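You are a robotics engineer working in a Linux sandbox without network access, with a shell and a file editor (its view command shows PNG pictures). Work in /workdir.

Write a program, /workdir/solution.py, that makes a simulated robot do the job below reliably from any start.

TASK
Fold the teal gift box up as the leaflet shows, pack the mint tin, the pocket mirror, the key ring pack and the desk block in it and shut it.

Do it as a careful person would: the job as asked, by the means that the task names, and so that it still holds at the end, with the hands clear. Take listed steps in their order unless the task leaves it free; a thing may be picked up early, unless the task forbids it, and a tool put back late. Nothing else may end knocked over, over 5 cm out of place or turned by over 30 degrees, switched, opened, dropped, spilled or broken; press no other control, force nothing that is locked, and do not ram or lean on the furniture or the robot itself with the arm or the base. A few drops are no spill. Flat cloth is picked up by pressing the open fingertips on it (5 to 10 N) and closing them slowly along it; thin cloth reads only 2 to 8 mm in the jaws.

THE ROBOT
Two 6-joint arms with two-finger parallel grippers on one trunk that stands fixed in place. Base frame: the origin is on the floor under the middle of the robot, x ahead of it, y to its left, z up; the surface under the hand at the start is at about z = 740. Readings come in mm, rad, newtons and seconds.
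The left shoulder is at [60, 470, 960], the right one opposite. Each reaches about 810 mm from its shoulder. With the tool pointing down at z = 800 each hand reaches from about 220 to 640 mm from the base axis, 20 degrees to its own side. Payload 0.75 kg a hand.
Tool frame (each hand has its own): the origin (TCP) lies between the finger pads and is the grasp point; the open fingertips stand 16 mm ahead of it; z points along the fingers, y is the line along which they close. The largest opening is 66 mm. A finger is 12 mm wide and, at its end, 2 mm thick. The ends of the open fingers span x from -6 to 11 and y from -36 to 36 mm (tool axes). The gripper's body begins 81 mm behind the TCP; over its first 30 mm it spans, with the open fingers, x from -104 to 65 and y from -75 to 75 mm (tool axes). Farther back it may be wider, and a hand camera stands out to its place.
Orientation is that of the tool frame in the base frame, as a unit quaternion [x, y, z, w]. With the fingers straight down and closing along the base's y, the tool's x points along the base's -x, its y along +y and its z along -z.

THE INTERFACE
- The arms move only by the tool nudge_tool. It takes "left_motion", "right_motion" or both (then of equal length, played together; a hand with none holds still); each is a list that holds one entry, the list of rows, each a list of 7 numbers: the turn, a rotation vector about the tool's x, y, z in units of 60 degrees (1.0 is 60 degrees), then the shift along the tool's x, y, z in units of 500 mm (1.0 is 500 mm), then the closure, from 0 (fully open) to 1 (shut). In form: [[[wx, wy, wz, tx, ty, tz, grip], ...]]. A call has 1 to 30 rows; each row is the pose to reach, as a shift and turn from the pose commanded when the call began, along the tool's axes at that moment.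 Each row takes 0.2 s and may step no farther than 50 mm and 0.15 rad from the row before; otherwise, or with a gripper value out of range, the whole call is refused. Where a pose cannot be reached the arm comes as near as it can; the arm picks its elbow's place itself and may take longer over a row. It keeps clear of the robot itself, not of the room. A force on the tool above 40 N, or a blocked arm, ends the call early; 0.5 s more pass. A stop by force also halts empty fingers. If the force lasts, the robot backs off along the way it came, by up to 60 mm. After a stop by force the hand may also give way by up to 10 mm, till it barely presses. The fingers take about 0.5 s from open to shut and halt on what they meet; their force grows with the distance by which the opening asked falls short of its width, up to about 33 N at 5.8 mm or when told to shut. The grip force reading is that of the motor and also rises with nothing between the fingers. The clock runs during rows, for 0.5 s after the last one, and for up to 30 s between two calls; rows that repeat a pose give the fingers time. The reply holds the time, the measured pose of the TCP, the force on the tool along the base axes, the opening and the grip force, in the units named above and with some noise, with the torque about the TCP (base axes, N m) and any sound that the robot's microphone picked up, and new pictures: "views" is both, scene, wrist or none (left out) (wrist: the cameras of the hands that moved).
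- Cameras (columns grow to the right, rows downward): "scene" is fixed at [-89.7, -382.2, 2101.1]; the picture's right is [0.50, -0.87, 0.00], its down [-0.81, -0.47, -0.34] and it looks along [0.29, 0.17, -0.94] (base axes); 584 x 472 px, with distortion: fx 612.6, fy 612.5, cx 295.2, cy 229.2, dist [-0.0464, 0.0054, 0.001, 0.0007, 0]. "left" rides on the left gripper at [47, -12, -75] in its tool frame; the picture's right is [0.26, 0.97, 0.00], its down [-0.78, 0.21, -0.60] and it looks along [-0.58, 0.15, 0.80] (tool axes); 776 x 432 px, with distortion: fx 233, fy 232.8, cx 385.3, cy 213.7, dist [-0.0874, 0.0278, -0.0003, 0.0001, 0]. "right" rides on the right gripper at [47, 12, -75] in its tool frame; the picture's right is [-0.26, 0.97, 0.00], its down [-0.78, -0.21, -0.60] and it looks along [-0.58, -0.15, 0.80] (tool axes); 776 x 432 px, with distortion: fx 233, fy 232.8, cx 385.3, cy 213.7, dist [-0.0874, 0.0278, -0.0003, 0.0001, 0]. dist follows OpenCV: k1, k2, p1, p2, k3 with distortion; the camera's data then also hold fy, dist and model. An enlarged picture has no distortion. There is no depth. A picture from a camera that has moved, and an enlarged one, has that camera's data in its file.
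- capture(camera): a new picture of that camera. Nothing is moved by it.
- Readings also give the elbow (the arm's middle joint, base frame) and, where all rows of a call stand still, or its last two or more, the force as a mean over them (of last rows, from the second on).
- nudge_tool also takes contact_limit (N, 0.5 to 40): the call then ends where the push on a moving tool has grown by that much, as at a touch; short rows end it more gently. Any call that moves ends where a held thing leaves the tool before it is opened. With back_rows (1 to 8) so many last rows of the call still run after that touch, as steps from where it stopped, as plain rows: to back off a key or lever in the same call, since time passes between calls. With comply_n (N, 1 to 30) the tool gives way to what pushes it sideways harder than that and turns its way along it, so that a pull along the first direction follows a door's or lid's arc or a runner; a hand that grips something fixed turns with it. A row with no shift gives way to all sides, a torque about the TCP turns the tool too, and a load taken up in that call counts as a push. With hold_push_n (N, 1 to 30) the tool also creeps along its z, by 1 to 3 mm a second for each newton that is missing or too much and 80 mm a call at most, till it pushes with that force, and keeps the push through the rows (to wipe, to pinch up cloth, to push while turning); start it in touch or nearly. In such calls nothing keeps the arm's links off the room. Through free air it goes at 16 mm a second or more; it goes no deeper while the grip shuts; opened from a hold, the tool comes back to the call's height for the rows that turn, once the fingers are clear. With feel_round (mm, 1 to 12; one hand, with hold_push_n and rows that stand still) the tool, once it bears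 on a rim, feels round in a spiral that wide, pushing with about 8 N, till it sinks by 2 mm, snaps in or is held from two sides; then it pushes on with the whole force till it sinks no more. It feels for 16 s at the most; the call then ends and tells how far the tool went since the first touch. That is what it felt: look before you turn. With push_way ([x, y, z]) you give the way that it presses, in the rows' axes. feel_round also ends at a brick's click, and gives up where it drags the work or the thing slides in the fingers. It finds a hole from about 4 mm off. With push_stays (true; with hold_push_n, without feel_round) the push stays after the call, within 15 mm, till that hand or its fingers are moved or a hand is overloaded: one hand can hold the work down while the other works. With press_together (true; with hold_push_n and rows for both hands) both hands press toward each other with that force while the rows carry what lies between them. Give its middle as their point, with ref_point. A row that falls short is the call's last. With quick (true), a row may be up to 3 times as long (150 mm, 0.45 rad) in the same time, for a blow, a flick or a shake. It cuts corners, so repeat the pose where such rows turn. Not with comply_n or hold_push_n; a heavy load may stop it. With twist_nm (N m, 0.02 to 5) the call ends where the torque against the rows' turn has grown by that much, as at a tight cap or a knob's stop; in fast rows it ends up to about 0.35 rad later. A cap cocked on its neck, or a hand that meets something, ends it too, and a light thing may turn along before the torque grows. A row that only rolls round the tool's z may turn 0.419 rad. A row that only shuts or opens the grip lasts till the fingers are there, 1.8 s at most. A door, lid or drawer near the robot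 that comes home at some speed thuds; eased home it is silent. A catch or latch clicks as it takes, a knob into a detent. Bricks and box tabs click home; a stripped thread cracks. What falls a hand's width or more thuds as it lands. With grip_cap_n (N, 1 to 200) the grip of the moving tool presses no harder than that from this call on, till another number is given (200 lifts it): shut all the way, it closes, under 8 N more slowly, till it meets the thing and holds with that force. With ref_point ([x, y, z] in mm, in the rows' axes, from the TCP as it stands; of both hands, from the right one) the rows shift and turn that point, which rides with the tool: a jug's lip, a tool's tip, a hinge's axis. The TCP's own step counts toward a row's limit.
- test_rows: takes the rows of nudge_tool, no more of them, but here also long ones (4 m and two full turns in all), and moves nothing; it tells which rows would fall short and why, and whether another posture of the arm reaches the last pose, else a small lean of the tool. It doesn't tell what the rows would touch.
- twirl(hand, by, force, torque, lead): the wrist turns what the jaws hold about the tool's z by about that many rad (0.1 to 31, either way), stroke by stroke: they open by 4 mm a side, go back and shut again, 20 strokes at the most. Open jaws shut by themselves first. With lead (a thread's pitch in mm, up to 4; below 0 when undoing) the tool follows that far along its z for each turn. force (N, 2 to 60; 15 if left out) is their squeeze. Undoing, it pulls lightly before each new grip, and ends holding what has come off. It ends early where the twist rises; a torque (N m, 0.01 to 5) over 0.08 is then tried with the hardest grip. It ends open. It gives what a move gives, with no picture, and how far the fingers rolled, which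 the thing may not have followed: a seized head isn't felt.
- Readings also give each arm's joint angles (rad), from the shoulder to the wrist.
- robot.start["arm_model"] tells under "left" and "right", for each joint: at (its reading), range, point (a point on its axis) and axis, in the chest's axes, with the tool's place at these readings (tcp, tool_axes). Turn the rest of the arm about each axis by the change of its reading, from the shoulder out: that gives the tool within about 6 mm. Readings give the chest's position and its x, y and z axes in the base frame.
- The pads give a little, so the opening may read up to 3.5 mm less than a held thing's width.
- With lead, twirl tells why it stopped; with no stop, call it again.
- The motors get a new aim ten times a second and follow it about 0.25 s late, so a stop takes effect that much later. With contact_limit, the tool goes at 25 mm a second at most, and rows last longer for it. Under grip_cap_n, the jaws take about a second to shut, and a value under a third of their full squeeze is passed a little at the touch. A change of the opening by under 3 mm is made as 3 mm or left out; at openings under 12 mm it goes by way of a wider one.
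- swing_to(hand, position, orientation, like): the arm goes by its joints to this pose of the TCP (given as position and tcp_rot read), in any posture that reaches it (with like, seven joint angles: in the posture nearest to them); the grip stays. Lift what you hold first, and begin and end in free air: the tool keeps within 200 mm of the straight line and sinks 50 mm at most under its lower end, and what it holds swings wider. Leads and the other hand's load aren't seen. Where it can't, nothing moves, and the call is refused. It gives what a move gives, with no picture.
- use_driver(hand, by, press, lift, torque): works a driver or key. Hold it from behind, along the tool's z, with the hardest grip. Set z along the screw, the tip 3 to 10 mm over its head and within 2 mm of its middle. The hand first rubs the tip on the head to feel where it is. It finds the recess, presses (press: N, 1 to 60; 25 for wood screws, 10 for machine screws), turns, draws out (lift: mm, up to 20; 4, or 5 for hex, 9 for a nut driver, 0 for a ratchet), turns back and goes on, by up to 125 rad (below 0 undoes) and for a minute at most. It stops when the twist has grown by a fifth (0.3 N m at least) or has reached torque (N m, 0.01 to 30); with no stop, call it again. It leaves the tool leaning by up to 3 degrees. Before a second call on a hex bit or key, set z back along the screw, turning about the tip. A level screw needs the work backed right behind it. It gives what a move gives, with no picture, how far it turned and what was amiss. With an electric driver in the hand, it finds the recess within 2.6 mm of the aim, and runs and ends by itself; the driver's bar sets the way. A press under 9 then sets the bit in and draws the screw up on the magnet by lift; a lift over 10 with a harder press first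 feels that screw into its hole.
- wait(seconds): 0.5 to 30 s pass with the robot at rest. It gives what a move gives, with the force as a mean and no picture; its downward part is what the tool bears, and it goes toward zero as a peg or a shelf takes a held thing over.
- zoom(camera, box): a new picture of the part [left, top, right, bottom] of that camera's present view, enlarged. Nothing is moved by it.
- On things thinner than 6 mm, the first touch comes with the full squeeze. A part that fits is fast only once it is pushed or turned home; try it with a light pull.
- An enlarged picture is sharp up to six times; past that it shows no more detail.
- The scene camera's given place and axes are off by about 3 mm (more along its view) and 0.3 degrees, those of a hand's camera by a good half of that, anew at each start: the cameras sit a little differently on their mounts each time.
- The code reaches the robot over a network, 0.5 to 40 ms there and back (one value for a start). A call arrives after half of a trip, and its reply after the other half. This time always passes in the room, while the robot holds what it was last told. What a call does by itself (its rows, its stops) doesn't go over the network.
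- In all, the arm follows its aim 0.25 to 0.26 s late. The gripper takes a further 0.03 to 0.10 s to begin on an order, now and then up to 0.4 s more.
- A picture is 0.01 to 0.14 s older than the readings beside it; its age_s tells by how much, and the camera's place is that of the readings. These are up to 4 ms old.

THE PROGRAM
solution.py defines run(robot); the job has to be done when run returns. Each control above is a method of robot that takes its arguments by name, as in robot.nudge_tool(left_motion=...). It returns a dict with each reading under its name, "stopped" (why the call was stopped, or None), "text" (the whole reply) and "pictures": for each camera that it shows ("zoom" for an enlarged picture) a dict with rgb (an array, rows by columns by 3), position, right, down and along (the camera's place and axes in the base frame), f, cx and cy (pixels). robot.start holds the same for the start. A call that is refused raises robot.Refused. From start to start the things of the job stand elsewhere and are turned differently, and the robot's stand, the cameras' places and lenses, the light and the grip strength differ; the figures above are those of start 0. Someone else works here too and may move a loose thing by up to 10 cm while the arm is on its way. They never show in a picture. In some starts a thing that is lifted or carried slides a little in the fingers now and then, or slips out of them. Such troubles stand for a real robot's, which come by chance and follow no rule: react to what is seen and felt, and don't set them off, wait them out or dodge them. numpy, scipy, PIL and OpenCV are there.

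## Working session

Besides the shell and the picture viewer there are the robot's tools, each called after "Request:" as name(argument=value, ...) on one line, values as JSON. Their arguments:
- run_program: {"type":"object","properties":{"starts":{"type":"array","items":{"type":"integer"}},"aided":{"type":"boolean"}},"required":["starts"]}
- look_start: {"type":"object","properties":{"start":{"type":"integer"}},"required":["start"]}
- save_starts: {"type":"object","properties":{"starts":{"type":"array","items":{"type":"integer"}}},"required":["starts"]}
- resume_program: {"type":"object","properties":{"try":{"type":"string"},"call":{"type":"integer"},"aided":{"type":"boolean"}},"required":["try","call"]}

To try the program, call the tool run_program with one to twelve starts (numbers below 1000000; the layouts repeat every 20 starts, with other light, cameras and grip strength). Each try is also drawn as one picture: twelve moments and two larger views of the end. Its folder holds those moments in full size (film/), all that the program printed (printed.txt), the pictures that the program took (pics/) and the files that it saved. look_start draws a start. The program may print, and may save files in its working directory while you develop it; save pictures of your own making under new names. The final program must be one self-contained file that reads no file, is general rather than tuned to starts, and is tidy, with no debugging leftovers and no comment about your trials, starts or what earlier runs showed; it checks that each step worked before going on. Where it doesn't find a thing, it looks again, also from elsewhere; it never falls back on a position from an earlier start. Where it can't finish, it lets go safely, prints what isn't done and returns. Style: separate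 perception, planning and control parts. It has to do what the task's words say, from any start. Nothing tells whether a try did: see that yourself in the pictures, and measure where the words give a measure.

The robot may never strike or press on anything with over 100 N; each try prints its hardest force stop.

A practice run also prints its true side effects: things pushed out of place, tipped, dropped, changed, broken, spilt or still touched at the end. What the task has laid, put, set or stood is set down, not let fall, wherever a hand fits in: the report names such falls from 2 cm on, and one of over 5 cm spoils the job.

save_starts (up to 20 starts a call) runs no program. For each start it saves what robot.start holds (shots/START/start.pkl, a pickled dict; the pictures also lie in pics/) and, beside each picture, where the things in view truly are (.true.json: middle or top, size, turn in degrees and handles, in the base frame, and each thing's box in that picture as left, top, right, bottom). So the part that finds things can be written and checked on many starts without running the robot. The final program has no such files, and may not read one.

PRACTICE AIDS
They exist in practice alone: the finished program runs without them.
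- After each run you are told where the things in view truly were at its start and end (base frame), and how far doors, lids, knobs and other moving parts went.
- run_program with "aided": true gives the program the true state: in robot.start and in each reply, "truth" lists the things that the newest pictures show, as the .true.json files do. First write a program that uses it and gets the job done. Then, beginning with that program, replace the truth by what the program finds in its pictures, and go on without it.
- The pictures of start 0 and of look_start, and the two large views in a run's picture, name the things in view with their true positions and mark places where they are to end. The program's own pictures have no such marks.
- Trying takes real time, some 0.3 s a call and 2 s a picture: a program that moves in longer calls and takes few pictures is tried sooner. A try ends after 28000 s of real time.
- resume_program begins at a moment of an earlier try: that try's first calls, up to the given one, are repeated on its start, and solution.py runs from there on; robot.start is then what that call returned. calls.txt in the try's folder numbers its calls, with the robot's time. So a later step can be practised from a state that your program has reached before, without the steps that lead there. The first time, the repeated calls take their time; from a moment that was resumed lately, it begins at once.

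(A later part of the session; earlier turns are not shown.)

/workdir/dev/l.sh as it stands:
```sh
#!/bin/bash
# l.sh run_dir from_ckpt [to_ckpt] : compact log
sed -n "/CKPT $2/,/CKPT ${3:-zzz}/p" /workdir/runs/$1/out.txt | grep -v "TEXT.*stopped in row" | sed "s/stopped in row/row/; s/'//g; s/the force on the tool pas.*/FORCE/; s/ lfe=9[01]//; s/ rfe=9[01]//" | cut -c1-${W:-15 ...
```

```bash
cd /workdir; sed -n '/^class FrontWall/,$p' src/40_planning.py
```

```text
class FrontWall:
    """Steps that raise the front wall and roll the inner wall over the ears.

    The outer finger holds the front wall and the inner fingertip guides the
    inner wall. Their places are given as (out from the crease, up from the table).
    """
    LEAN, GRIP = 38.0, 38.0

    def __init__(self, box, along=0.0):
        crease, self.outward = box.crease('front wall')
        self.origin = crease - CARD / 2 * UP + along * box.direction(X)
        self.rest = box.angles['front wall']

    def step(self, outer, lean, width, push=(0, 0), opening=None, rows=1):
        rotation = tool_axes(self.outward, self.outward, lean)
        point = self.origin + outer[0] * self.outward + outer[1] * UP
        return fingertip(point, rotation, width if opening is None else opening,
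                         push[0] * self.outward + push[1] * UP, width / 2, rows)

    def under(self, angle, rows=1):
        """The outer fingertip under the wall at this angle, with the push that it takes."""
        force = 0.13 * max(angle - max(self.rest, springback(angle)), 0)
        return self.step((self.GRIP * cos(angle) + 1.5, self.GRIP * sin(angle) + 1), self.LEAN,
                         MAX_OPENING, (-force * sin(angle), force * cos(angle)), rows=rows)

    def entry(self, distance):
        """The outer fingertip just outside the wall, drawn back along the tool."""
        start = (66, 1) if self.rest < 20 else (52 * cos(self.rest - 15), 52 * sin(self.rest - 15))
        return self.step((start[0] + distance * sin(self.LEAN), start[1] + distance * cos(self.LEAN)),
                         self.LEAN, MAX_OPENING)

    def scoop(self):
        if self.rest >= 20:
            return [self.under(self.rest, rows=3)]
        return [self.step((68, 1), self.LEAN, MAX_OPENING, (0, -4), rows=2),
                self.step((50, 1), self.LEAN, MAX_OPENING, (-3, -2), rows=4),
                self.step((45, 6), self.LEAN, MAX_OPENING, (-3, 2), rows=3)]

    def raise_wall(self):
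        angles = (20, 35, 50, 65, 77, 86)
        return [self.under(angle, rows=4) for angle in angles if angle > self.rest]

    def lower_wall(self):
        self.rest = springback(86)
        return [self.under(angle, rows=2) for angle in (75, 60, 45)] + [self.entry(0), self.entry(70)]

    def bend_in(self):
        """The inner finger lays the inner wall level while the outer one slides down the front wall."""
        return [self.step((3, 38), 42, 60, (-4, 0), rows=3), self.step((3, 20), 42, 58, (-6, -5), rows=6),
                self.step((2, 20), 42, 57, (-9, 0), rows=2)]

    def roll_over(self):
        """Close on both walls equally far from their ridge, so that neither fingertip has to slide."""
        steps, outer = [], np.array([1.5, 20])
        for spread in (80, 68, 56, 44, 32, 20):
            top = np.interp(spread, [20, 90], [30, 12])
            hinge = np.array([-6.4 * sin(top), 51.6 + 6.4 * cos(top)])
            span = outer - hinge + [37 * sin(spread) + 1.4 * cos(spread), 37 * cos(spread) - 1.4 * sin(spread)]
            steps.append(self.step(outer, -heading(span), norm(span), (-9, 0), rows=4))
        return steps

    def squeeze(self, height, press=0.0):
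        return [self.step((1.5, height), 0, 9.4, (0, -press), 0, rows=4)] * 2

    def leave(self, height):
        """Open so wide that the walls are free even if they spring apart."""
        return [self.step((1.5, height), 0, 9.4, opening=0, rows=4),
                self.step((36, 24), 0, MAX_OPENING, rows=5), self.overhead()]

    def overhead(self):
        return self.step((36, 110), 0, MAX_OPENING)

    def backstop(self, distance=0.0, away=0.0, force=0.0):
        """The closed fingers stand before the finished wall, so that the box cannot slide."""
        outer = 4 + away + distance * sin(self.LEAN), 40 + distance * cos(self.LEAN)
        return self.step(outer, self.LEAN, 0, (-force, 0))

    def tucking(self, *places):
        return [self.step(place, 42, 0, rows=3) for place in places]

    def tuck(self):
        """The closed fingers reach over the wall and push the lid's flap in."""
        return self.tucking((16, 42), (17, 81), (-5, 80), (-15, 77), (-15, 77))

    def guide_down(self):
        return self.tucking((-12, 69), (-9.5, 63))

    def back_to_wall(self):
        return self.tucking((14, 70), (14, 42), (4, 40))


class LidLift:
    """Steps that take the lid by its flap and crease it and the back wall a little."""

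    def __init__(self, box, sign):
        self.box = box
        self.flap = Carry(box, 'lid flap', box.frame, sign)
        self.held = inv(box.panel_frames()['lid flap']) @ self.flap.grasp

    def at(self, total):
        frames = self.box.panel_frames(**{'back wall': 0.44 * total, 'lid': 0.56 * total})
        return Step(frames['lid flap'] @ self.held, rows=2)

    def up(self):
        return [self.at(total) for total in (3, 8, 15, 22, 30, 37, 44, 50, 56)
                if total > self.box.lid_angle]

    def down(self):
        steps = [self.at(total) for total in (48, 40, 32, 25)]
        return steps + [Step(steps[-1].tool, 40, rows=3), Step(self.flap.over(steps[-1].tool))]


class LidSweep:
    """Steps that push the lid up and over with one fingertip behind it.

    Each row of the course gives the lid's angle to the table, the back wall's
    share of it, the tip's distance from the lid's crease, the lean and the force.
    """

    def __init__(self, box, sign, course):
        self.box, self.sign, self.course = box, sign, np.transpose(course)
        self.back, self.first = box.direction(Y), box.lid_angle

    def at(self, total, off=0.0, force=None, rows=1):
        wall, along, lean, push = (np.interp(total, self.course[0], column) for column in self.course[1:])
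        panel = PANELS['lid']
        frame = self.box.panel_frames(**{'back wall': wall, 'lid': total - wall})['lid']
        edge = apply(frame, panel.crease + panel.width * Y - CARD / 2 * UP)
        slope = max(total, 111 - lean) if along > panel.width / 2 else total
        normal = cos(slope) * UP - sin(slope) * self.back
        down = -cos(slope) * self.back - sin(slope) * UP
        point = edge + (panel.width - along) * down - (off + 2) * normal
        point[2] = max(point[2], TABLE + 5)
        return fingertip(point, tool_axes(self.sign * self.back, self.back, lean), 0,
                         (push if force is None else force) * normal, rows=rows)

    def enter(self):
        return [self.at(self.first, 22, 0), self.at(self.first, 8, 0, rows=2)]

    def sweep(self, start, end, off=0.0, stride=4.0):
        count = max(math.ceil(abs(end - start) / stride), 1)
        return [self.at(total, off) for total in np.linspace(start, end, count + 1)[1:]]


def raising_sweep(box, sign):
    return LidSweep(box, sign, [(box.lid_angle, box.angles['back wall'], 160, 45, 0),
                                (40, 18, 160, 45, 0.4), (98, 54, 160, 33, 1.4)])


def shutting_sweep(box, sign):
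    """The wings clear the ears only if the back wall leads, so the tip starts close to it."""
    wall, lid = box.angles['back wall'], box.angles['lid']
    course = [(153, 91, 46, 34, 6), (163, 91, 115, 26, 3), (180, 91, 115, 20, 3)]
    if box.lid_angle < 145:
        upright = np.clip(98 + lid, box.lid_angle + 2, 149)
        course = [(box.lid_angle, wall, 28, 52, 1), (upright, 90, 34, 46, 5)] + course
    return LidSweep(box, sign, course)


class BackWallPush:
    """Steps that slide the closed fingers in under the raised lid and push the back wall up.

    The gripper's body lifts the lid out of the way until the fingertip meets the wall.
    """
    LEAN, RADIUS = 50.0, 41.0

    def __init__(self, box, sign):
        self.origin, self.back = box.crease('back wall')
        self.rotation = tool_axes(sign * self.back, self.back, self.LEAN)

    def step(self, out, up, push=(0, 0, 0), rows=1):
        return fingertip(self.origin + out * self.back + up * UP, self.rotation, 0, push, rows=rows)

    def under(self, angle, force, rows):
        normal = cos(angle) * UP - sin(angle) * self.back
        return self.step(self.RADIUS * cos(angle) + 3 * sin(angle), self.RADIUS * sin(angle) - 3 * cos(angle),
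                         force * normal, rows)

    def entry(self, height):
        return self.step(225, height)

    def push(self):
        return [self.entry(15), self.step(120, 14, rows=5), self.step(60, 12, -2 * self.back, rows=6)] + [
            self.under(angle, 0.06 * angle, 3) for angle in (20, 35, 50, 65, 78, 90)]

    def ease_off(self):
        return [self.under(angle, 0, 2) for angle in (75, 55, 35)]


def away_from_lid(box, tool):
    """A pose straight behind the given one that is clear of the lid."""
    crease, back = box.crease('back wall')
    return shifted(tool, 8 * UP + max(235 - (tool[:3, 3] - crease) @ back, 0) * back)


class Transfer:
    """Steps that take an item across its narrow way and set it down in its slot in the box.

    The hand leans toward the box's front for the reach, with its camera on the low side.
    """
    HOVER = 78.0

    def __init__(self, box, name, sight, spin, lean):
        self.item, self.lean = ITEMS[name], lean
        self.source = pose([sight.x, sight.y, ITEM_BOTTOM], turn(UP, sight.yaw + spin))
        self.slot = pose(box.point(*self.item.slot), box.frame[:3, :3] @ turn(UP, 180))

    def step(self, frame, height=0.0, opening=None, rows=1, short=0.0):
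        across, along = frame[:3, 0], frame[:3, 1]
        point = frame[:3, 3] + (short - 7 * sin(self.lean)) * along + (3 + 7 * sin(self.lean) + height) * UP
        return fingertip(point, tool_axes(across, along, self.lean), opening, rows=rows)

    def hover(self):
        return self.step(self.source, self.HOVER, MAX_OPENING)

    def descend(self):
        return [self.step(self.source, 26, rows=2), self.step(self.source, 26)]

    def take(self):
        return [self.step(self.source, rows=4), self.step(self.source), self.step(self.source, 0, 0),
                self.step(self.source, rows=6)]

    def lift(self):
        return [self.step(self.source, 68, rows=5)]

    def before_slot(self):
        """Over the front of the box, where the hand is well clear of the lid."""
        return self.step(self.slot, 72, rows=3, short=self.item.slot[1] + 47)

    def lower(self):
        return [self.step(self.slot, 50, rows=2), self.step(self.slot, 24, rows=2), self.step(self.slot, 24)]

    def set_down(self):
        return [self.step(self.slot, 5, rows=2), self.step(self.slot, -1, rows=3)]

    def leave(self):
        opening = min(self.item.width + 9, MAX_OPENING)
        return [self.step(self.slot, 0, opening), self.step(self.slot, rows=3),
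                self.step(self.slot, 40, rows=3), self.before_slot()]


def calibration_poses(side, box):
    """Poses from which a hand's camera sees the flat blank in different ways."""
    sign = 1 if side == 'right' else -1
    middle = min(box.frame[1, 3], -60) if side == 'right' else max(box.frame[1, 3] + 110, -20)
    places = [(330, 0, 150, 0, 0, 0), (300, 120, 130, 0, 0, 60), (400, 40, 120, 30, 90, 90),
              (320, 110, 220, 15, 180, 20), (390, -10, 100, 25, 60, 10), (300, 0, 110, 25, 90, 50)]
    if side == 'right':
        places += [(340, 250, 100, 0, 0, 80), (400, 270, 100, 0, 0, 0)]
    return [pose([x, middle - sign * aside, TABLE + height],
                 tool_axes(turn(UP, sign * yaw) @ Y, turn(UP, sign * toward) @ -X, lean))
            for x, aside, height, lean, toward, yaw in places]


def survey_poses(wide):
    """Poses from which the left camera looks over the table's left half."""
    places = [(330, 150, 0), (440, 160, 0), (400, 210, -70)]
    if wide:
        places += [(470, 280, 0), (360, 290, 0), (340, 20, 0), (450, 60, 0)]
    return [pose([x, y, TABLE + 190], tool_axes(turn(UP, yaw) @ Y)) for x, y, yaw in places]


def overlooking_pose(box):
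    """The pose from which the left camera sees into the box over its front wall."""
    front = box.direction(-Y)
    return fingertip(box.point(0, -55, 165), tool_axes(np.cross(front, UP), front, 14)).tool
```

```bash
cd /workdir; for s in 3 0 2 5 16 18 12 14; do echo "== $s"; W=150 dev/l.sh 067_start$s pack | grep -v -E "^end|^CKPT pack" | head -9; done; echo; for s in 4 6 7 10 13 17; do echo "== 064 $s"; W=150 dev/l.sh 064_start$s pack | grep -v -E "^end|^CKPT"; done
```

```text
== 3
t1407 c706 l [333 -124 192] e[3.3 4.6 0.6] z-0.2 [173, 405] wt=88(93!) iw=92(86!) bw=39 l=20(17!)
  STOP c722 [shut, sweep_shut, move] row 4 (right hand): FORCE
t1454 c729 l [341 -124 192] e[3.4 4.5 0.6] z-1.2 [193, 288] wt=88(92!) iw=92(87!) bw=50 l=45
t1517 c751 l [344 -133 193] e[3.1 4.7 0.0] z-0.4 [144, 283] iw=92(87!) bw=57(50!) l=48(52!) lf=64(60!)
t1580 c773 l [348 -143 193] e[3.9 4.4 0.8] z-0.3 [135, 278] bw=55(50!) l=51 lf=65(60!) llw=96(92!)
t1642 c795 l [353 -153 194] e[4.0 4.0 0.6] z-0.4 [178, 266] bw=55(50!) l=51 llw=96(92!)
t1705 c817 l [358 -156 195] e[3.6 3.4 0.5] z0.3 [163, 263] bw=54(50!) l=52
FAILED the lid does not stay shut
== 0
t1387 c690 l [331 -126 190] e[9.8 7.6 0.9] z0.6 [203, 430] wt=88(92!) iw=92(87!) bw=36 l=8
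  STOP c706 [shut, sweep_shut, move] row 5 (right hand): FORCE
t1435 c713 l [338 -128 190] e[10.2 6.9 1.2] z1.5 [207, 273] iw=92(88!) bw=49 l=44
t1498 c735 l [340 -138 190] e[10.2 7.0 1.4] z0.6 [161, 264] bw=53(50!) l=51
  STOP c750 [shut, sweep_shut, move] row 5 (right hand): FORCE
t1542 c757 l [346 -139 190] e[9.4 7.0 0.9] z2.2 [197, 246] bw=51 l=52
  STOP c772 [shut, sweep_shut, move] row 6 (right hand): FORCE
t1587 c779 l [355 -140 190] e[10.0 6.9 1.0] z1.2 [210, 254] bw=53(50!) l=50
t1650 c801 l [359 -150 191] e[10.6 7.2 1.0] z1.3 [178, 261] bw=54(50!) l=51
== 2
t1476 c732 l [330 -128 191] e[2.7 -0.9 0.4] z0.9 [180, 473] wt=88(92!) iw=92(87!) bw=38 l=11
  STOP c748 [shut, sweep_shut, move] row 4 (right hand): FORCE
t1523 c755 l [333 -131 190] e[1.2 -1.6 0.8] z0.5 [175, 299] iw=92(87!) bw=50 l=45
t1587 c777 l [337 -139 189] e[1.2 -1.2 0.3] z0.2 [173, 255] bw=56(50!) l=49(52!)
t1650 c799 l [342 -150 189] e[1.5 -1.5 0.7] z0.6 [178, 268] bw=54(50!) l=51
  STOP c814 [shut, sweep_shut, move] row 4 (right hand): FORCE
t1694 c821 l [346 -155 189] e[2.1 -2.1 0.6] z0.6 [166, 290] bw=44(50!) l=61(52!) lf=63(70!)
t1758 c843 l [350 -167 189] e[1.9 -2.2 0.1] z0.6 [176, 280] bw=53(50!) l=52
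FAILED the lid does not stay shut
== 5
t1439 c714 l [330 -126 190] e[-5.8 -2.6 -0.2] z2.9 [203, 255] wt=88(92!) iw=92(87!) bw=47(38!) l=-0(9!)
  STOP c730 [shut, sweep_shut, move] row 4 (right hand): FORCE
t1487 c737 l [339 -124 190] e[-4.9 -2.5 -0.4] z2.4 [197, 169] iw=92(87!) bw=52(48!) l=42
  STOP c752 [shut, sweep_shut, move] row 10 (right hand): FORCE
t1534 c759 l [345 -124 190] e[-5.6 -2.6 -0.4] z2.4 [195, 163] iw=92(87!) bw=53(48!) l=44
t1598 c781 l [350 -132 190] e[-5.2 -2.9 0.2] z1.1 [160, 178] bw=55(50!) l=50(52!)
t1660 c803 l [355 -139 191] e[-5.6 -2.0 -0.2] z1.5 [197, 175] bw=55(50!) l=50(52!)
t1723 c825 l [361 -141 191] e[-5.5 -2.5 0.1] z2.3 [150, 159] bw=54(50!) l=51 lf=61(67!)
FAILED the lid does not stay shut
== 16
t1465 c739 l [333 -125 191] e[1.4 -2.9 -0.0] z-0.1 [211, 413] bw=40 l=18
  STOP c755 [shut, sweep_shut, move] row 5 (right hand): FORCE
t1512 c762 l [341 -127 190] e[1.4 -3.4 -0.1] z0.9 [158, 304] bw=49 l=45
t1574 c784 l [345 -137 190] e[1.4 -3.7 -0.0] z-0.5 [158, 282] bw=55(50!) l=50 lf=73(63!)
t1637 c806 l [351 -147 191] e[1.6 -3.5 -0.0] z0.3 [137, 272] bw=53(50!) l=51 lf=75(59!)
t1700 c828 l [357 -157 191] e[2.1 -3.4 0.3] z0.2 [146, 273] bw=53(50!) l=51 lf=76(60!)
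  STOP c843 [shut, sweep_shut, move] row 4 (right hand): FORCE
t1743 c850 l [366 -156 193] e[0.4 -0.1 -0.4] z-0.7 [44, 291] lf=77(71!)
t1754 c856 l [328 -118 190] e[0.5 -2.5 -0.0] z-0.1 [154, 252] bw=51(48!) l=49 lf=79(71!)
== 18
t1511 c766 l [328 -126 190] e[-0.6 -4.8 -0.1] z2.1 [179, 260] iw=92(87!) bw=35 l=10(7!)
  STOP c782 [shut, sweep_shut, move] row 6 (right hand): FORCE
t1558 c789 l [337 -126 190] e[0.3 -4.5 -0.2] z2.2 [142, 184] iw=92(88!) bw=50 l=44
t1623 c811 l [341 -134 190] e[-0.6 -4.6 -0.3] z1.2 [177, 143] bw=59(50!) l=45(52!) lf=70(62!)
  STOP c826 [shut, sweep_shut, move] row 5 (right hand): FORCE
t1667 c833 l [348 -136 190] e[-0.0 -4.4 -0.4] z3.4 [181, 144] bw=47 l=56(51!)
t1730 c855 l [353 -146 190] e[-0.3 -4.6 -0.4] z1.8 [151, 160] bw=52 l=52
  STOP c870 [shut, sweep_shut, move] row 6 (right hand): FORCE
t1775 c877 l [359 -148 190] e[0.3 -4.9 -0.3] z2.3 [120, 143] bw=53(50!) l=51 lf=62(71!)
== 12
t1395 c700 l [328 -125 190] e[-2.4 -0.8 0.1] z-0.4 [198, 482] bw=38 l=9
t1461 c723 l [327 -126 190] e[-2.2 -1.8 0.3] z2.0 [115, 260] bw=90 l=89(93!) lf=76(87!)
CKPT shut call 725 t 1468 wall 4350 cpu 92
DONE
== 14
t1726 c892 l [329 -125 190] e[2.1 -1.7 0.2] z0.1 [164, 240] bw=42(38!) l=3(7!)
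t1791 c915 l [328 -131 191] e[1.8 -2.7 0.4] z1.8 [115, 131] bw=88 l=96 lf=73(86!)
CKPT shut call 917 t 1798 wall 5220 cpu 102
DONE

== 064 4
t1484 c690 l [331 -127 191] e[-3.2 -0.4 -0.8] z0.4 [176, 384] bw=44 l=40(36!)
   c693 sweep bw=47 l=36 [335 -127 741 192] l e[2 -1 -0] F1 r e[-0 -2 -3] F0
   c696 sweep bw=47 l=36 [335 -127 741 192] l e[-0 0 1] F2 r e[-0 -2 -3] F0
   c699 sweep bw=47 l=36 [335 -127 741 192] l e[-0 -0 1] F1 r e[1 0 0] F-2
   c701 sweep bw=90 l=45 [335 -129 741 192] l e[-0 -3 3] F0 r e[-1 2 -0] F-0
   c703 sweep bw=91 l=62 lf=80 [335 -129 741 192] l e[-0 -3 3] F-0 r e[-1 -1 -1] F-2
   c705 sweep bw=91 l=73 lf=80 [335 -127 741 192] l e[-1 -1 1] F1 r e[-1 -2 -4] F1
   c707 sweep bw=89 l=74 lf=102 [335 -127 741 192] l e[0 1 -2] F2 r e[-1 -2 -4] F2
   c709 sweep bw=91 l=82 lf=95 [335 -127 741 192] l e[-0 1 -2] F2 r e[-1 -2 -3] F2
   c711 sweep bw=91 l=82 lf=95 [335 -127 741 192] l e[1 1 -2] F2 r e[-1 -2 -3] F2
   c713 sweep bw=91 l=88 lf=92 [335 -127 741 192] l e[1 1 -2] F1 r e[-1 -2 -3] F2
   c715 sweep bw=89 l=92 lf=88 [334 -127 741 192] l e[1 1 -2] F0 r e[-2 -3 -7] F11
   c718 sweep bw=89 l=92 lf=88 [334 -128 741 192] l e[1 0 -2] F1 r e[-2 0 -0] F-2
   c721 sweep bw=89 l=92 lf=88 [334 -128 741 192] l e[-0 2 -2] F-2 r e[-1 0 -2] F-0
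t1542 c725 l [329 -128 191] e[-4.7 -0.6 -0.5] z0.6 [162, 200] bw=93(89!) l=87(92!) lf=79(88!)
DONE
== 064 6
t1484 c715 l [330 -124 190] e[3.2 3.9 0.8] z-0.0 [179, 316] wt=88(83!) iw=92(96!) bw=37 l=18(14!)
   c718 sweep bw=39 l=14 lf=75 [327 -128 741 189] l e[1 3 -0] F2 r e[-1 -3 -3] F0
   c721 sweep bw=39 l=14 lf=75 [327 -128 741 189] l e[-1 1 -1] F2 r e[-1 -3 -3] F-0
   c724 sweep bw=50 l=14 [327 -128 741 189] l e[-1 -0 -1] F2 r e[0 -1 -0] F-2
   c727 sweep bw=91 l=40 [327 -131 742 190] l e[-2 -4 2] F-1 r e[0 -4 -2] F-3
   c729 sweep bw=91 l=64 lf=75 [327 -130 741 190] l e[-2 -3 1] F1 r e[1 -3 -5] F2
   c731 sweep bw=91 l=73 lf=74 [326 -127 741 189] l e[-1 1 -2] F0 r e[-4 -3 -5] F1
   c733 sweep bw=90 l=74 lf=107 [326 -127 741 189] l e[-1 1 -3] F1 r e[-3 -2 -5] F2
   c735 sweep bw=90 l=82 lf=98 [327 -127 741 189] l e[-0 3 -4] F0 r e[-3 -2 -3] F3
   c737 sweep bw=90 l=82 lf=95 [327 -127 741 189] l e[-0 2 -2] F2 r e[-2 -1 -4] F2
   c739 sweep bw=90 l=88 lf=92 [327 -127 741 189] l e[-0 2 -2] F1 r e[-2 -1 -4] F2
   c741 sweep bw=91 l=91 lf=89 [327 -128 741 189] l e[-1 1 -2] F2 r e[-3 -3 -6] F12
   c744 sweep bw=90 l=92 lf=88 [326 -128 741 189] l e[-0 0 -2] F2 r e[-3 -2 -0] F-3
   c747 sweep bw=90 l=92 lf=88 [326 -128 741 189] l e[-0 1 -1] F-2 r e[-2 -0 -2] F0
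t1542 c751 l [329 -125 190] e[2.4 3.4 0.6] z0.1 [150, 185] wt=88(83!) iw=92(96!) bw=92 l=87(92!) lf=78(88!)
DONE
== 064 7
t1304 c641 l [329 -127 191] e[-4.4 -7.0 -0.3] z1.0 [169, 399] bw=44 l=34
   c644 sweep bw=46 l=31 [334 -120 741 191] l e[2 2 -2] F3 r e[2 -1 -3] F-0
   c647 sweep bw=46 l=31 [334 -120 741 191] l e[-1 1 -1] F2 r e[2 -1 -3] F1
   c650 sweep bw=46 l=31 [334 -121 741 191] l e[-1 0 -1] F0 r e[1 0 -1] F-2
   c652 sweep bw=91 l=42 [334 -123 741 191] l e[-1 -2 1] F-1 r e[-1 2 -2] F-2
   c654 sweep bw=91 l=60 lf=82 [335 -125 741 191] l e[-1 -4 2] F1 r e[-0 -1 -2] F-1
   c656 sweep bw=91 l=71 lf=82 [334 -121 741 191] l e[-2 0 -2] F1 r e[-1 1 -3] F1
   c658 sweep bw=91 l=72 lf=105 [334 -121 741 191] l e[2 2 -2] F1 r e[-1 1 -3] F1
   c660 sweep bw=90 l=82 lf=97 [334 -121 741 191] l e[-0 1 -2] F1 r e[-0 -0 -3] F2
   c662 sweep bw=90 l=83 lf=93 [334 -121 741 191] l e[1 1 -1] F2 r e[-0 -0 -4] F2
   c664 sweep bw=90 l=89 lf=91 [334 -121 741 191] l e[1 1 -1] F2 r e[-0 -1 -3] F2
   c666 sweep bw=89 l=93 lf=88 [333 -121 741 191] l e[1 0 -1] F1 r e[-3 -3 -9] F13
   c669 sweep bw=88 l=90 lf=89 [333 -122 741 191] l e[2 -0 -1] F1 r e[-2 2 -1] F-3
   c672 sweep bw=87 l=90 lf=89 [333 -122 741 191] l e[1 1 -0] F-3 r e[-0 1 -1] F0
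t1360 c676 l [328 -128 190] e[-5.1 -6.3 -0.5] z-0.8 [142, 222] bw=90 l=88 lf=82(89!)
DONE
== 064 10
t1351 c644 l [331 -122 191] e[1.6 -0.8 -0.3] z-0.4 [198, 373] wt=88(93!) iw=92(86!) bw=40 l=22
   c647 sweep bw=40 l=19 [329 -121 741 191] l e[4 1 -0] F3 r e[2 -2 -3] F0
   c650 sweep bw=40 l=19 [329 -122 741 191] l e[2 1 -0] F3 r e[2 -2 -3] F0
   c653 sweep bw=48 l=20 [329 -122 741 191] l e[2 1 -1] F2 r e[-0 0 -0] F-3
   c655 sweep bw=91 l=45 [330 -126 741 191] l e[1 -4 2] F-0 r e[0 -1 -1] F-2
   c657 sweep bw=91 l=62 lf=77 [330 -126 741 191] l e[0 -4 2] F1 r e[0 -1 -2] F3
   c659 sweep bw=91 l=72 lf=77 [329 -122 741 191] l e[-1 1 -2] F-1 r e[-3 -0 -3] F1
   c661 sweep bw=90 l=74 lf=105 [329 -122 741 191] l e[1 1 -2] F1 r e[-2 0 -3] F1
   c663 sweep bw=89 l=84 lf=96 [329 -122 741 191] l e[-0 1 -3] F1 r e[-2 -0 -3] F3
   c665 sweep bw=89 l=84 lf=93 [329 -122 741 191] l e[2 1 -2] F2 r e[-1 0 -4] F1
   c667 sweep bw=89 l=90 lf=90 [329 -122 741 191] l e[2 1 -2] F2 r e[-1 -0 -3] F3
   c669 sweep bw=89 l=94 lf=86 [329 -122 741 191] l e[2 0 -2] F3 r e[-2 -2 -6] F10
   c672 sweep bw=89 l=94 lf=86 [328 -123 741 191] l e[2 -0 -2] F1 r e[-0 0 0] F-1
   c675 sweep bw=88 l=94 lf=86 [328 -123 741 191] l e[-1 -1 -0] F-3 r e[1 -1 -3] F-0
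t1409 c679 l [329 -125 191] e[0.7 -1.5 -0.3] z2.6 [144, 137] wt=88(92!) iw=92(87!) bw=89 l=89(94!) lf=79(86!)
DONE
== 064 13
t1626 c805 l [326 -120 190] e[1.7 -4.4 -0.9] z3.4 [171, 381] bw=39 l=23(20!)
   c808 sweep bw=40 l=20 [324 -116 741 191] l e[3 0 -1] F2 r e[-2 -4 -1] F-0
   c811 sweep bw=40 l=20 [324 -117 741 191] l e[1 -1 -2] F2 r e[-2 -4 -1] F0
   c814 sweep bw=47 l=20 [325 -117 741 191] l e[1 -1 -2] F1 r e[1 -1 -0] F-2
   c816 sweep bw=91 l=43 [325 -120 742 191] l e[-1 -4 -0] F-1 r e[-1 -2 -2] F-2
   c818 sweep bw=91 l=60 lf=78 [325 -119 741 191] l e[-1 -3 -1] F0 r e[-0 -3 -2] F2
   c820 sweep bw=91 l=72 lf=78 [324 -117 741 191] l e[-1 -1 -2] F0 r e[-2 -2 -3] F2
   c822 sweep bw=91 l=72 lf=103 [324 -117 741 191] l e[-1 2 -2] F1 r e[-2 -1 -2] F2
   c824 sweep bw=91 l=81 lf=99 [324 -117 741 191] l e[0 0 -3] F1 r e[-1 -1 -1] F3
   c826 sweep bw=91 l=81 lf=95 [324 -117 741 191] l e[-0 1 -2] F1 r e[-1 -1 -2] F2
   c828 sweep bw=91 l=87 lf=93 [324 -117 741 191] l e[-0 1 -2] F2 r e[-1 -2 -2] F2
   c830 sweep bw=90 l=93 lf=88 [324 -117 741 191] l e[-0 -0 -2] F2 r e[-2 -4 -7] F13
   c833 sweep bw=88 l=93 lf=87 [323 -117 741 191] l e[0 -1 -1] F2 r e[-2 0 1] F-2
   c836 sweep bw=88 l=93 lf=87 [323 -118 741 191] l e[-0 -2 0] F-3 r e[-1 -0 -1] F-0
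t1685 c840 l [325 -122 190] e[1.2 -4.2 -0.6] z3.0 [163, 288] bw=90 l=89(93!) lf=78(87!)
DONE
== 064 17
t1260 c610 l [330 -123 191] e[-0.5 -1.8 -0.2] z0.2 [179, 368] bw=38 l=13
   c613 sweep bw=38 l=12 lf=82 [330 -121 741 191] l e[0 -1 0] F3 r e[0 -2 -3] F0
   c616 sweep bw=38 l=12 lf=82 [330 -121 741 191] l e[-1 2 0] F2 r e[0 -2 -3] F1
   c619 sweep bw=52 l=13 [330 -121 741 191] l e[-1 1 -0] F2 r e[-0 -0 -0] F-4
   c622 sweep bw=91 l=42 [330 -123 741 191] l e[-2 -3 3] F-0 r e[-1 -3 -2] F-1
   c624 sweep bw=91 l=63 lf=82 [330 -123 741 191] l e[-1 -2 2] F-0 r e[-0 -2 -4] F3
   c626 sweep bw=91 l=73 lf=82 [329 -119 741 191] l e[-1 2 -0] F1 r e[-2 -1 -4] F2
   c628 sweep bw=90 l=74 lf=108 [329 -119 741 191] l e[-0 2 -0] F1 r e[-2 -0 -4] F1
   c630 sweep bw=90 l=82 lf=102 [329 -119 741 191] l e[-1 2 -1] F2 r e[-2 -0 -3] F3
   c632 sweep bw=91 l=82 lf=95 [329 -120 741 191] l e[1 2 -0] F2 r e[-2 -0 -3] F1
   c634 sweep bw=91 l=88 lf=92 [330 -120 741 191] l e[1 2 -0] F2 r e[-2 -1 -4] F3
   c636 sweep bw=91 l=91 lf=89 [330 -120 741 191] l e[1 1 -0] F3 r e[-2 -2 -6] F15
   c639 sweep bw=89 l=92 lf=88 [329 -121 741 191] l e[1 0 -0] F1 r e[-2 1 -1] F-3
   c642 sweep bw=87 l=92 lf=88 [329 -121 741 191] l e[-1 0 1] F-3 r e[-0 -1 -2] F1
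t1318 c646 l [330 -123 191] e[0.0 -1.7 0.1] z1.3 [153, 178] bw=89 l=90
DONE
```

```bash
cd /workdir; for r in 067_start1 067_start9 064_start4; do echo == $r; grep -E "sweep_shut" runs/$r/trace.txt | head -17 | cut -c1-150; done; cat dev/x1.py
```

```text
== 067_start1
c730 sweep_shut/travel l e[1.4 -1.1 -1.7] F[-0 -1 1] w0.0 s26
c731 shut/sweep_shut l e[1.0 -1.5 0.1] F[-2 2 3] w0.0 s26
c732 sweep_shut/trim l e[-0.0 -1.2 -0.3] F[2 -4 -3] w0.0 s26
c733 shut/sweep_shut l e[-0.6 -0.5 -0.1] F[-1 4 1] w0.0 s25
c734 sweep_shut/travel r e[-1.1 0.2 -1.0] F[-1 -0 -2] w0.0 s14
c735 shut/sweep_shut r e[0.7 -0.0 -0.9] F[2 -1 -4] w0.0 s14
c737 shut/sweep_shut l e[-0.6 -5.0 2.5] F[-1 2 -0] w0.0 s26 r e[0.0 -3.3 -2.6] F[-0 -5 -2] w0.0 s14
c738 shut/sweep_shut l e[-1.1 -2.9 1.4] F[-0 1 -0] w0.0 s26 r e[-0.1 -2.4 -4.5] F[-1 -3 3] w0.0 s14
c739 shut/sweep_shut l e[0.0 0.4 -1.2] F[1 -0 1] w0.0 s26 r e[-1.3 -2.9 -5.4] F[-3 -4 1] w0.0 s14
c740 shut/sweep_shut l e[0.4 0.8 -0.8] F[-2 5 2] w0.0 s25
c741 shut/sweep_shut l e[2.0 1.0 -0.9] F[0 2 2] w0.0 s26 r e[-0.5 -0.1 6.6] F[-8 -11 18] w0.0 s14
c742 shut/sweep_shut l e[0.2 -0.8 -1.0] F[-2 4 2] w0.0 s26
c743 shut/sweep_shut r e[4.1 3.7 18.2] F[-11 -15 29] w0.0 s13
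c744 shut/sweep_shut r e[0.0 0.0 0.0] F[1 1 0] w0.0 s14
c753 sweep_shut/travel l e[0.8 2.2 -1.0] F[0 -0 2] w0.0 s26
c754 shut/sweep_shut l e[-1.3 0.3 1.2] F[-0 2 3] w0.0 s26
c755 sweep_shut/trim l e[0.8 0.3 0.8] F[-2 3 2] w0.0 s26
== 067_start9
c717 sweep_shut/travel l e[2.3 -0.4 -0.2] F[0 -0 1] w0.0 s26
c718 shut/sweep_shut l e[3.2 -1.2 -0.0] F[-2 3 2] w0.0 s26
c719 sweep_shut/trim l e[0.9 -0.5 -0.1] F[3 -4 -2] w0.0 s26
c720 shut/sweep_shut l e[0.5 -0.8 -0.6] F[-2 2 1] w0.0 s26
c721 sweep_shut/travel r e[1.3 -1.6 -0.4] F[1 0 -2] w0.0 s3
c722 shut/sweep_shut r e[-0.1 -1.4 0.0] F[3 -1 -4] w0.0 s3
c724 shut/sweep_shut l e[-1.3 -5.7 2.9] F[-0 2 -1] w0.0 s25 r e[0.9 -4.0 -1.6] F[-1 -6 -2] w0.0 s3
c725 shut/sweep_shut l e[-1.5 -4.0 1.3] F[0 0 1] w0.0 s26 r e[0.8 -4.4 -4.9] F[-2 -5 2] w0.0 s3
c726 shut/sweep_shut l e[-1.5 1.2 -2.7] F[-1 0 0] w0.0 s25 r e[-1.8 -4.3 -3.2] F[-2 -4 0] w0.0 s3
c727 shut/sweep_shut l e[0.4 4.4 -5.0] F[-2 5 -0] w0.0 s26
c728 shut/sweep_shut l e[0.8 1.2 -2.0] F[-0 1 1] w0.0 s26 r e[-0.5 -3.6 -2.6] F[-2 -4 3] w0.0 s3
c729 shut/sweep_shut l e[1.2 1.5 -1.1] F[-1 5 3] w0.0 s26
c730 shut/sweep_shut r e[-0.5 -2.3 -2.6] F[-3 -4 2] w0.0 s3
c731 shut/sweep_shut r e[-1.2 -4.1 -7.1] F[4 1 12] w0.0 s3
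c733 shut/sweep_shut r e[0.1 0.5 -0.5] F[0 0 -3] w0.0 s3
c735 shut/sweep_shut l e[0.2 -3.0 0.9] F[2 -3 -2] w0.0 s26
== 064_start4
c691 sweep_shut/travel l e[2.0 1.8 -4.0] F[0 0 2] w0.0 s24
c692 shut/sweep_shut l e[2.2 -0.7 -0.3] F[-2 3 1] w0.0 s24
c694 sweep_shut/trim l e[1.2 -0.2 -1.0] F[2 -2 -3] w0.0 s24
c695 shut/sweep_shut l e[-0.2 0.5 0.7] F[-2 3 2] w0.0 s24
c697 sweep_shut/travel r e[0.6 0.2 -0.4] F[0 0 -2] w0.0 s10
c698 shut/sweep_shut r e[0.9 0.2 0.3] F[4 -0 -2] w0.0 s10
c700 shut/sweep_shut l e[-0.3 -3.4 2.9] F[0 0 0] w0.0 s24 r e[-0.6 1.7 -0.4] F[-1 -2 -0] w0.0 s10
c702 shut/sweep_shut l e[-0.4 -3.1 2.7] F[0 1 -0] w0.0 s24 r e[-1.2 -1.2 -1.4] F[0 -3 -2] w0.0 s10
c704 shut/sweep_shut l e[-1.3 -1.2 0.8] F[-1 1 1] w0.0 s24 r e[-1.3 -2.0 -3.8] F[-3 -2 1] w0.0 s10
c706 shut/sweep_shut l e[0.2 1.3 -1.5] F[-1 6 2] w0.0 s24
c708 shut/sweep_shut l e[-0.4 1.3 -1.7] F[-1 -0 2] w0.0 s24 r e[-1.3 -2.1 -3.0] F[-2 -3 2] w0.0 s10
c710 shut/sweep_shut l e[0.5 1.4 -1.6] F[-2 3 2] w0.0 s24
c712 shut/sweep_shut r e[-1.0 -1.7 -3.0] F[-2 -3 2] w0.0 s10
c714 shut/sweep_shut r e[-1.6 -2.7 -6.7] F[3 1 11] w0.0 s10
c717 shut/sweep_shut r e[-2.2 0.0 -0.3] F[-0 -1 -2] w0.0 s10
c720 shut/sweep_shut l e[-0.4 1.5 -2.0] F[2 -3 -2] w0.0 s24

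def peek(job, tag, names=('front wall', 'wall top', 'inner wall', 'left side', 'right side', 'left front ear', 'right front ear'), side=None):
    if 'DRY' in globals(): return
    R = job.rig.robot; R.truth = {}
    job.scene_view()
    if side: job.rig.hand_picture(side)
    T = R.truth; tb = truth_box(job.box, T)
    log('   c%d %s' % (R.n, tag), *['%s=%.0f' % (short(n), tb.angles[n]) for n in names if n in T or n == 'back wall'], V(T['']['centre'] + [T['']['yaw'] % 360], 0) if '' in T else '', *['%s e%s F%.0f' % (s[0], V(h.miss, 0), h.force[2]) for s, h in job.hands.items()])
def after(name, f):
    o = getattr(Job, name)
    def w(j, *a, **k):
        x = o(j, *a, **k); f(j, x, *a); return x
    w.__name__ = name; setattr(Job, name, w)
LIDN = ('back wall', 'lid', 'lid flap')
_move = Rig.move
def dev_move(self, *a, **k):
    _move(self, *a, **k)
    by = traceback.extract_stack()[-2].name
    if by in ('sweep_shut', 'raise_lid'): peek(_J, by[:5], LIDN)
Rig.move = dev_move
def stages(job):
    global _J
    _J = job
    return [f for _, f in job.steps()]
```

```bash
cd /workdir; W=170 dev/l.sh 067_start11 fold_ears; grep -n "" runs/067_start11/trace.txt | grep -E "double_front|work_front|press_tabs|slide_down" | head -14 | cut -c1-150; ls runs/067_start8/pics | tail -5; ls runs/067_start11/film
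```

```text
CKPT fold_ears call 264 t 509 wall 1582 cpu 36
t513 c267 r [379 -211 179] e[2.8 -1.5 -0.0] z-0.7 [67, 515] 
t525 c273 r [338 -235 180] e[1.8 -1.3 0.1] z-3.1 [127, 462] 
t559 c288 r [337 -244 180] e[2.0 -1.6 -0.1] z-2.9 [92, 449] iw=21
t584 c300 r [336 -247 180] e[2.0 -1.2 -0.1] z-2.4 [100, 457] wt=1 iw=41
t610 c311 r [336 -254 180] e[2.8 -1.4 0.1] z-2.2 [109, 428] wt=7(14!) iw=60(53!)
t615 c314 r [335 -253 180] e[2.5 -0.4 0.1] z-0.6 [74, 432] wt=7(14!) iw=60(53!)
t625 c320 r [327 -206 180] e[2.9 -2.2 0.2] z-0.7 [65, 399] fw=3(0!) wt=7(14!) iw=59 rs=85 ls=84
t634 c327 l [327 -207 180] e[2.3 -4.0 -0.2] z-0.8 [158, 399] wt=4(14!) iw=63(53!) rs=86 ls=84
t655 c336 l [328 -204 180] e[3.1 -0.5 -0.5] z0.0 [130, 460] fw=53 wt=9(14!) iw=59(53!) rs=81 ls=84
CKPT raise_front call 337 t 659 wall 2045 cpu 42
t661 c340 r [328 -205 180] e[2.9 -1.6 -0.0] z-0.8 [57, 374] wt=8(14!)
t672 c346 r [353 -142 180] e[2.2 -2.6 -0.1] z-1.4 [67, 407] fw=53(50!) wt=10(14!) iw=54 rs=82 ls=81
t680 c353 l [354 -142 180] e[2.6 -2.3 -0.3] z0.6 [199, 407] fw=52 wt=12 iw=54 rs=83 ls=80
t711 c366 l [355 -141 180] e[3.0 -0.6 0.1] z0.2 [185, 405] fw=53(57!) wt=11(-1!) iw=48(54!) rs=73 ls=74 rfe=79(86!)
t716 c370 r [354 -143 180] e[2.4 -2.8 0.3] z-1.2 [80, 389] fw=57 wt=33(-1!) iw=75(54!) rs=73 ls=73 rfe=79(86!)
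t723 c377 l [355 -140 180] e[3.0 0.6 -0.0] z1.2 [160, 409] fw=62(57!) wt=4(-1!) iw=78(54!) rs=74 ls=73 rfe=80(86!)
t754 c390 l [354 -141 180] e[2.7 -0.0 -0.1] z0.3 [215, 447] fw=65 wt=-1 iw=51(54!) rs=71 ls=71 rfe=80(89!)
t759 c394 r [354 -142 181] e[2.4 -1.7 0.3] z-1.0 [78, 545] fw=65 wt=-3 iw=52 rs=71 ls=71 rfe=80(89!)
t767 c401 l [355 -144 180] e[3.0 -3.5 -0.0] z0.6 [149, 527] fw=65 wt=-7(-2!) iw=58(54!) rs=71 ls=71 rfe=80(89!)
t798 c414 l [355 -141 180] e[2.8 -0.7 -0.0] z0.3 [244, 351] fw=65 wt=1(-8!) iw=46(54!) rs=70 ls=71 rfe=81(92!)
t803 c418 r [354 -143 181] e[2.3 -2.4 0.2] z-1.1 [83, 344] fw=67 wt=37(-8!) iw=75(54!) rs=70 ls=71 rfe=81(92!)
t811 c425 l [355 -145 180] e[2.9 -4.6 -0.1] z1.0 [125, 362] fw=65 wt=16(-8!) iw=60(54!) rs=71 ls=71 rfe=81(92!)
t842 c438 l [356 -141 181] e[2.8 -1.4 0.0] z0.4 [229, 355] fw=66 wt=-0(-9!) iw=46(54!) rs=70 ls=71 rfe=81(93!)
t847 c442 r [355 -141 181] e[2.4 -1.5 0.3] z-1.0 [76, 344] fw=68 wt=36(-9!) iw=75(54!) rs=70 ls=71 rfe=81(93!)
t855 c449 l [357 -143 180] e[3.0 -4.3 -0.4] z1.0 [128, 357] fw=65 wt=17(-9!) iw=59(54!) rs=70 ls=71 rfe=81(93!)
t884 c461 l [357 -139 181] e[2.7 -0.7 -0.1] z0.7 [193, 347] fw=68 wt=-1(-9!) iw=46(54!) rs=70 ls=71 rfe=81(94!)
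t889 c465 r [357 -141 181] e[2.2 -2.3 0.2] z-1.0 [81, 351] fw=69 wt=36(-9!) iw=75(54!) rs=70 ls=71 rfe=81(94!)
t897 c473 l [358 -143 181] e[3.4 -4.7 -0.2] z1.4 [140, 358] fw=65(68!) wt=11(-9!) iw=65(54!) rs=70 ls=71 rfe=81(94!)
t926 c485 l [358 -138 181] e[2.8 -0.6 0.0] z0.5 [216, 346] fw=68 wt=-0(-11!) iw=44(54!) rs=70 ls=71 rfe=81(94!)
FAILED the tabs of the front wall do not click
end wall 2915
200:c331 raise_front/work_front l e[5.2 1.5 2.3] F[-2 10 2] w66.0 s1 r e[-0.0 -2.7 0.3] F[-4 -8 26] w0.0 s18
201:c333 raise_front/work_front l e[1.3 -1.7 -0.7] F[3 -4 -2] w65.9 s0 r e[0.0 -2.6 0.3] F[-2 -2 27] w0.0 s18
214:c354 double_front/get_under_front l e[-1.8 0.0 -0.0] F[-2 3 1] w65.9 s0
216:c356 double_front/work_front l e[-2.2 -8.5 20.4] F[-8 25 15] w62.6 s32 r e[2.4 -3.2 0.1] F[-4 -9 24] w0.0 s16
217:c357 double_front/trim l e[-1.9 -9.8 20.5] F[-8 21 29] w63.4 s21
218:c358 double_front/work_front l e[-3.7 -22.6 29.1] F[-3 8 20] w53.4 s27 r e[2.7 -3.0 0.2] F[-3 -10 22] w0.0 s15
219:c359 double_front/work_front l e[-3.6 -25.9 32.8] F[-3 -2 21] w49.8 s29 r e[2.7 -3.0 0.3] F[1 -1 21] w0.0 s16
220:c361 lock_front/double_front l e[2.3 2.6 -10.7] F[-2 -1 -3] w65.8 s0
221:c362 lock_front/double_front r e[2.0 -1.5 -0.2] F[-1 -1 -2] w0.0 s15
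230:c378 double_front/get_under_front l e[-0.0 1.4 0.1] F[-2 4 2] w65.8 s0
232:c380 double_front/work_front l e[-1.1 -13.0 28.8] F[-3 12 10] w59.2 s9 r e[2.4 -2.6 0.2] F[-4 -11 25] w0.0 s16
233:c381 double_front/trim l e[-1.1 -14.3 27.0] F[-3 9 24] w61.1 s13
234:c382 double_front/work_front l e[-1.6 -24.3 36.7] F[-2 4 25] w51.2 s28 r e[2.5 -2.3 0.3] F[-2 -9 22] w0.0 s16
235:c383 double_front/work_front l e[-1.7 -23.5 34.9] F[-1 -2 24] w51.1 s28 r e[2.6 -2.2 0.3] F[-1 -0 24] w0.0 s16
864_left.png
865_zoom.json
865_zoom.png
866_zoom.json
866_zoom.png
00_0s.png
01_41s.png
02_69s.png
03_105s.png
04_157s.png
05_207s.png
06_301s.png
07_378s.png
08_526s.png
09_725s.png
10_805s.png
11_930s.png
```

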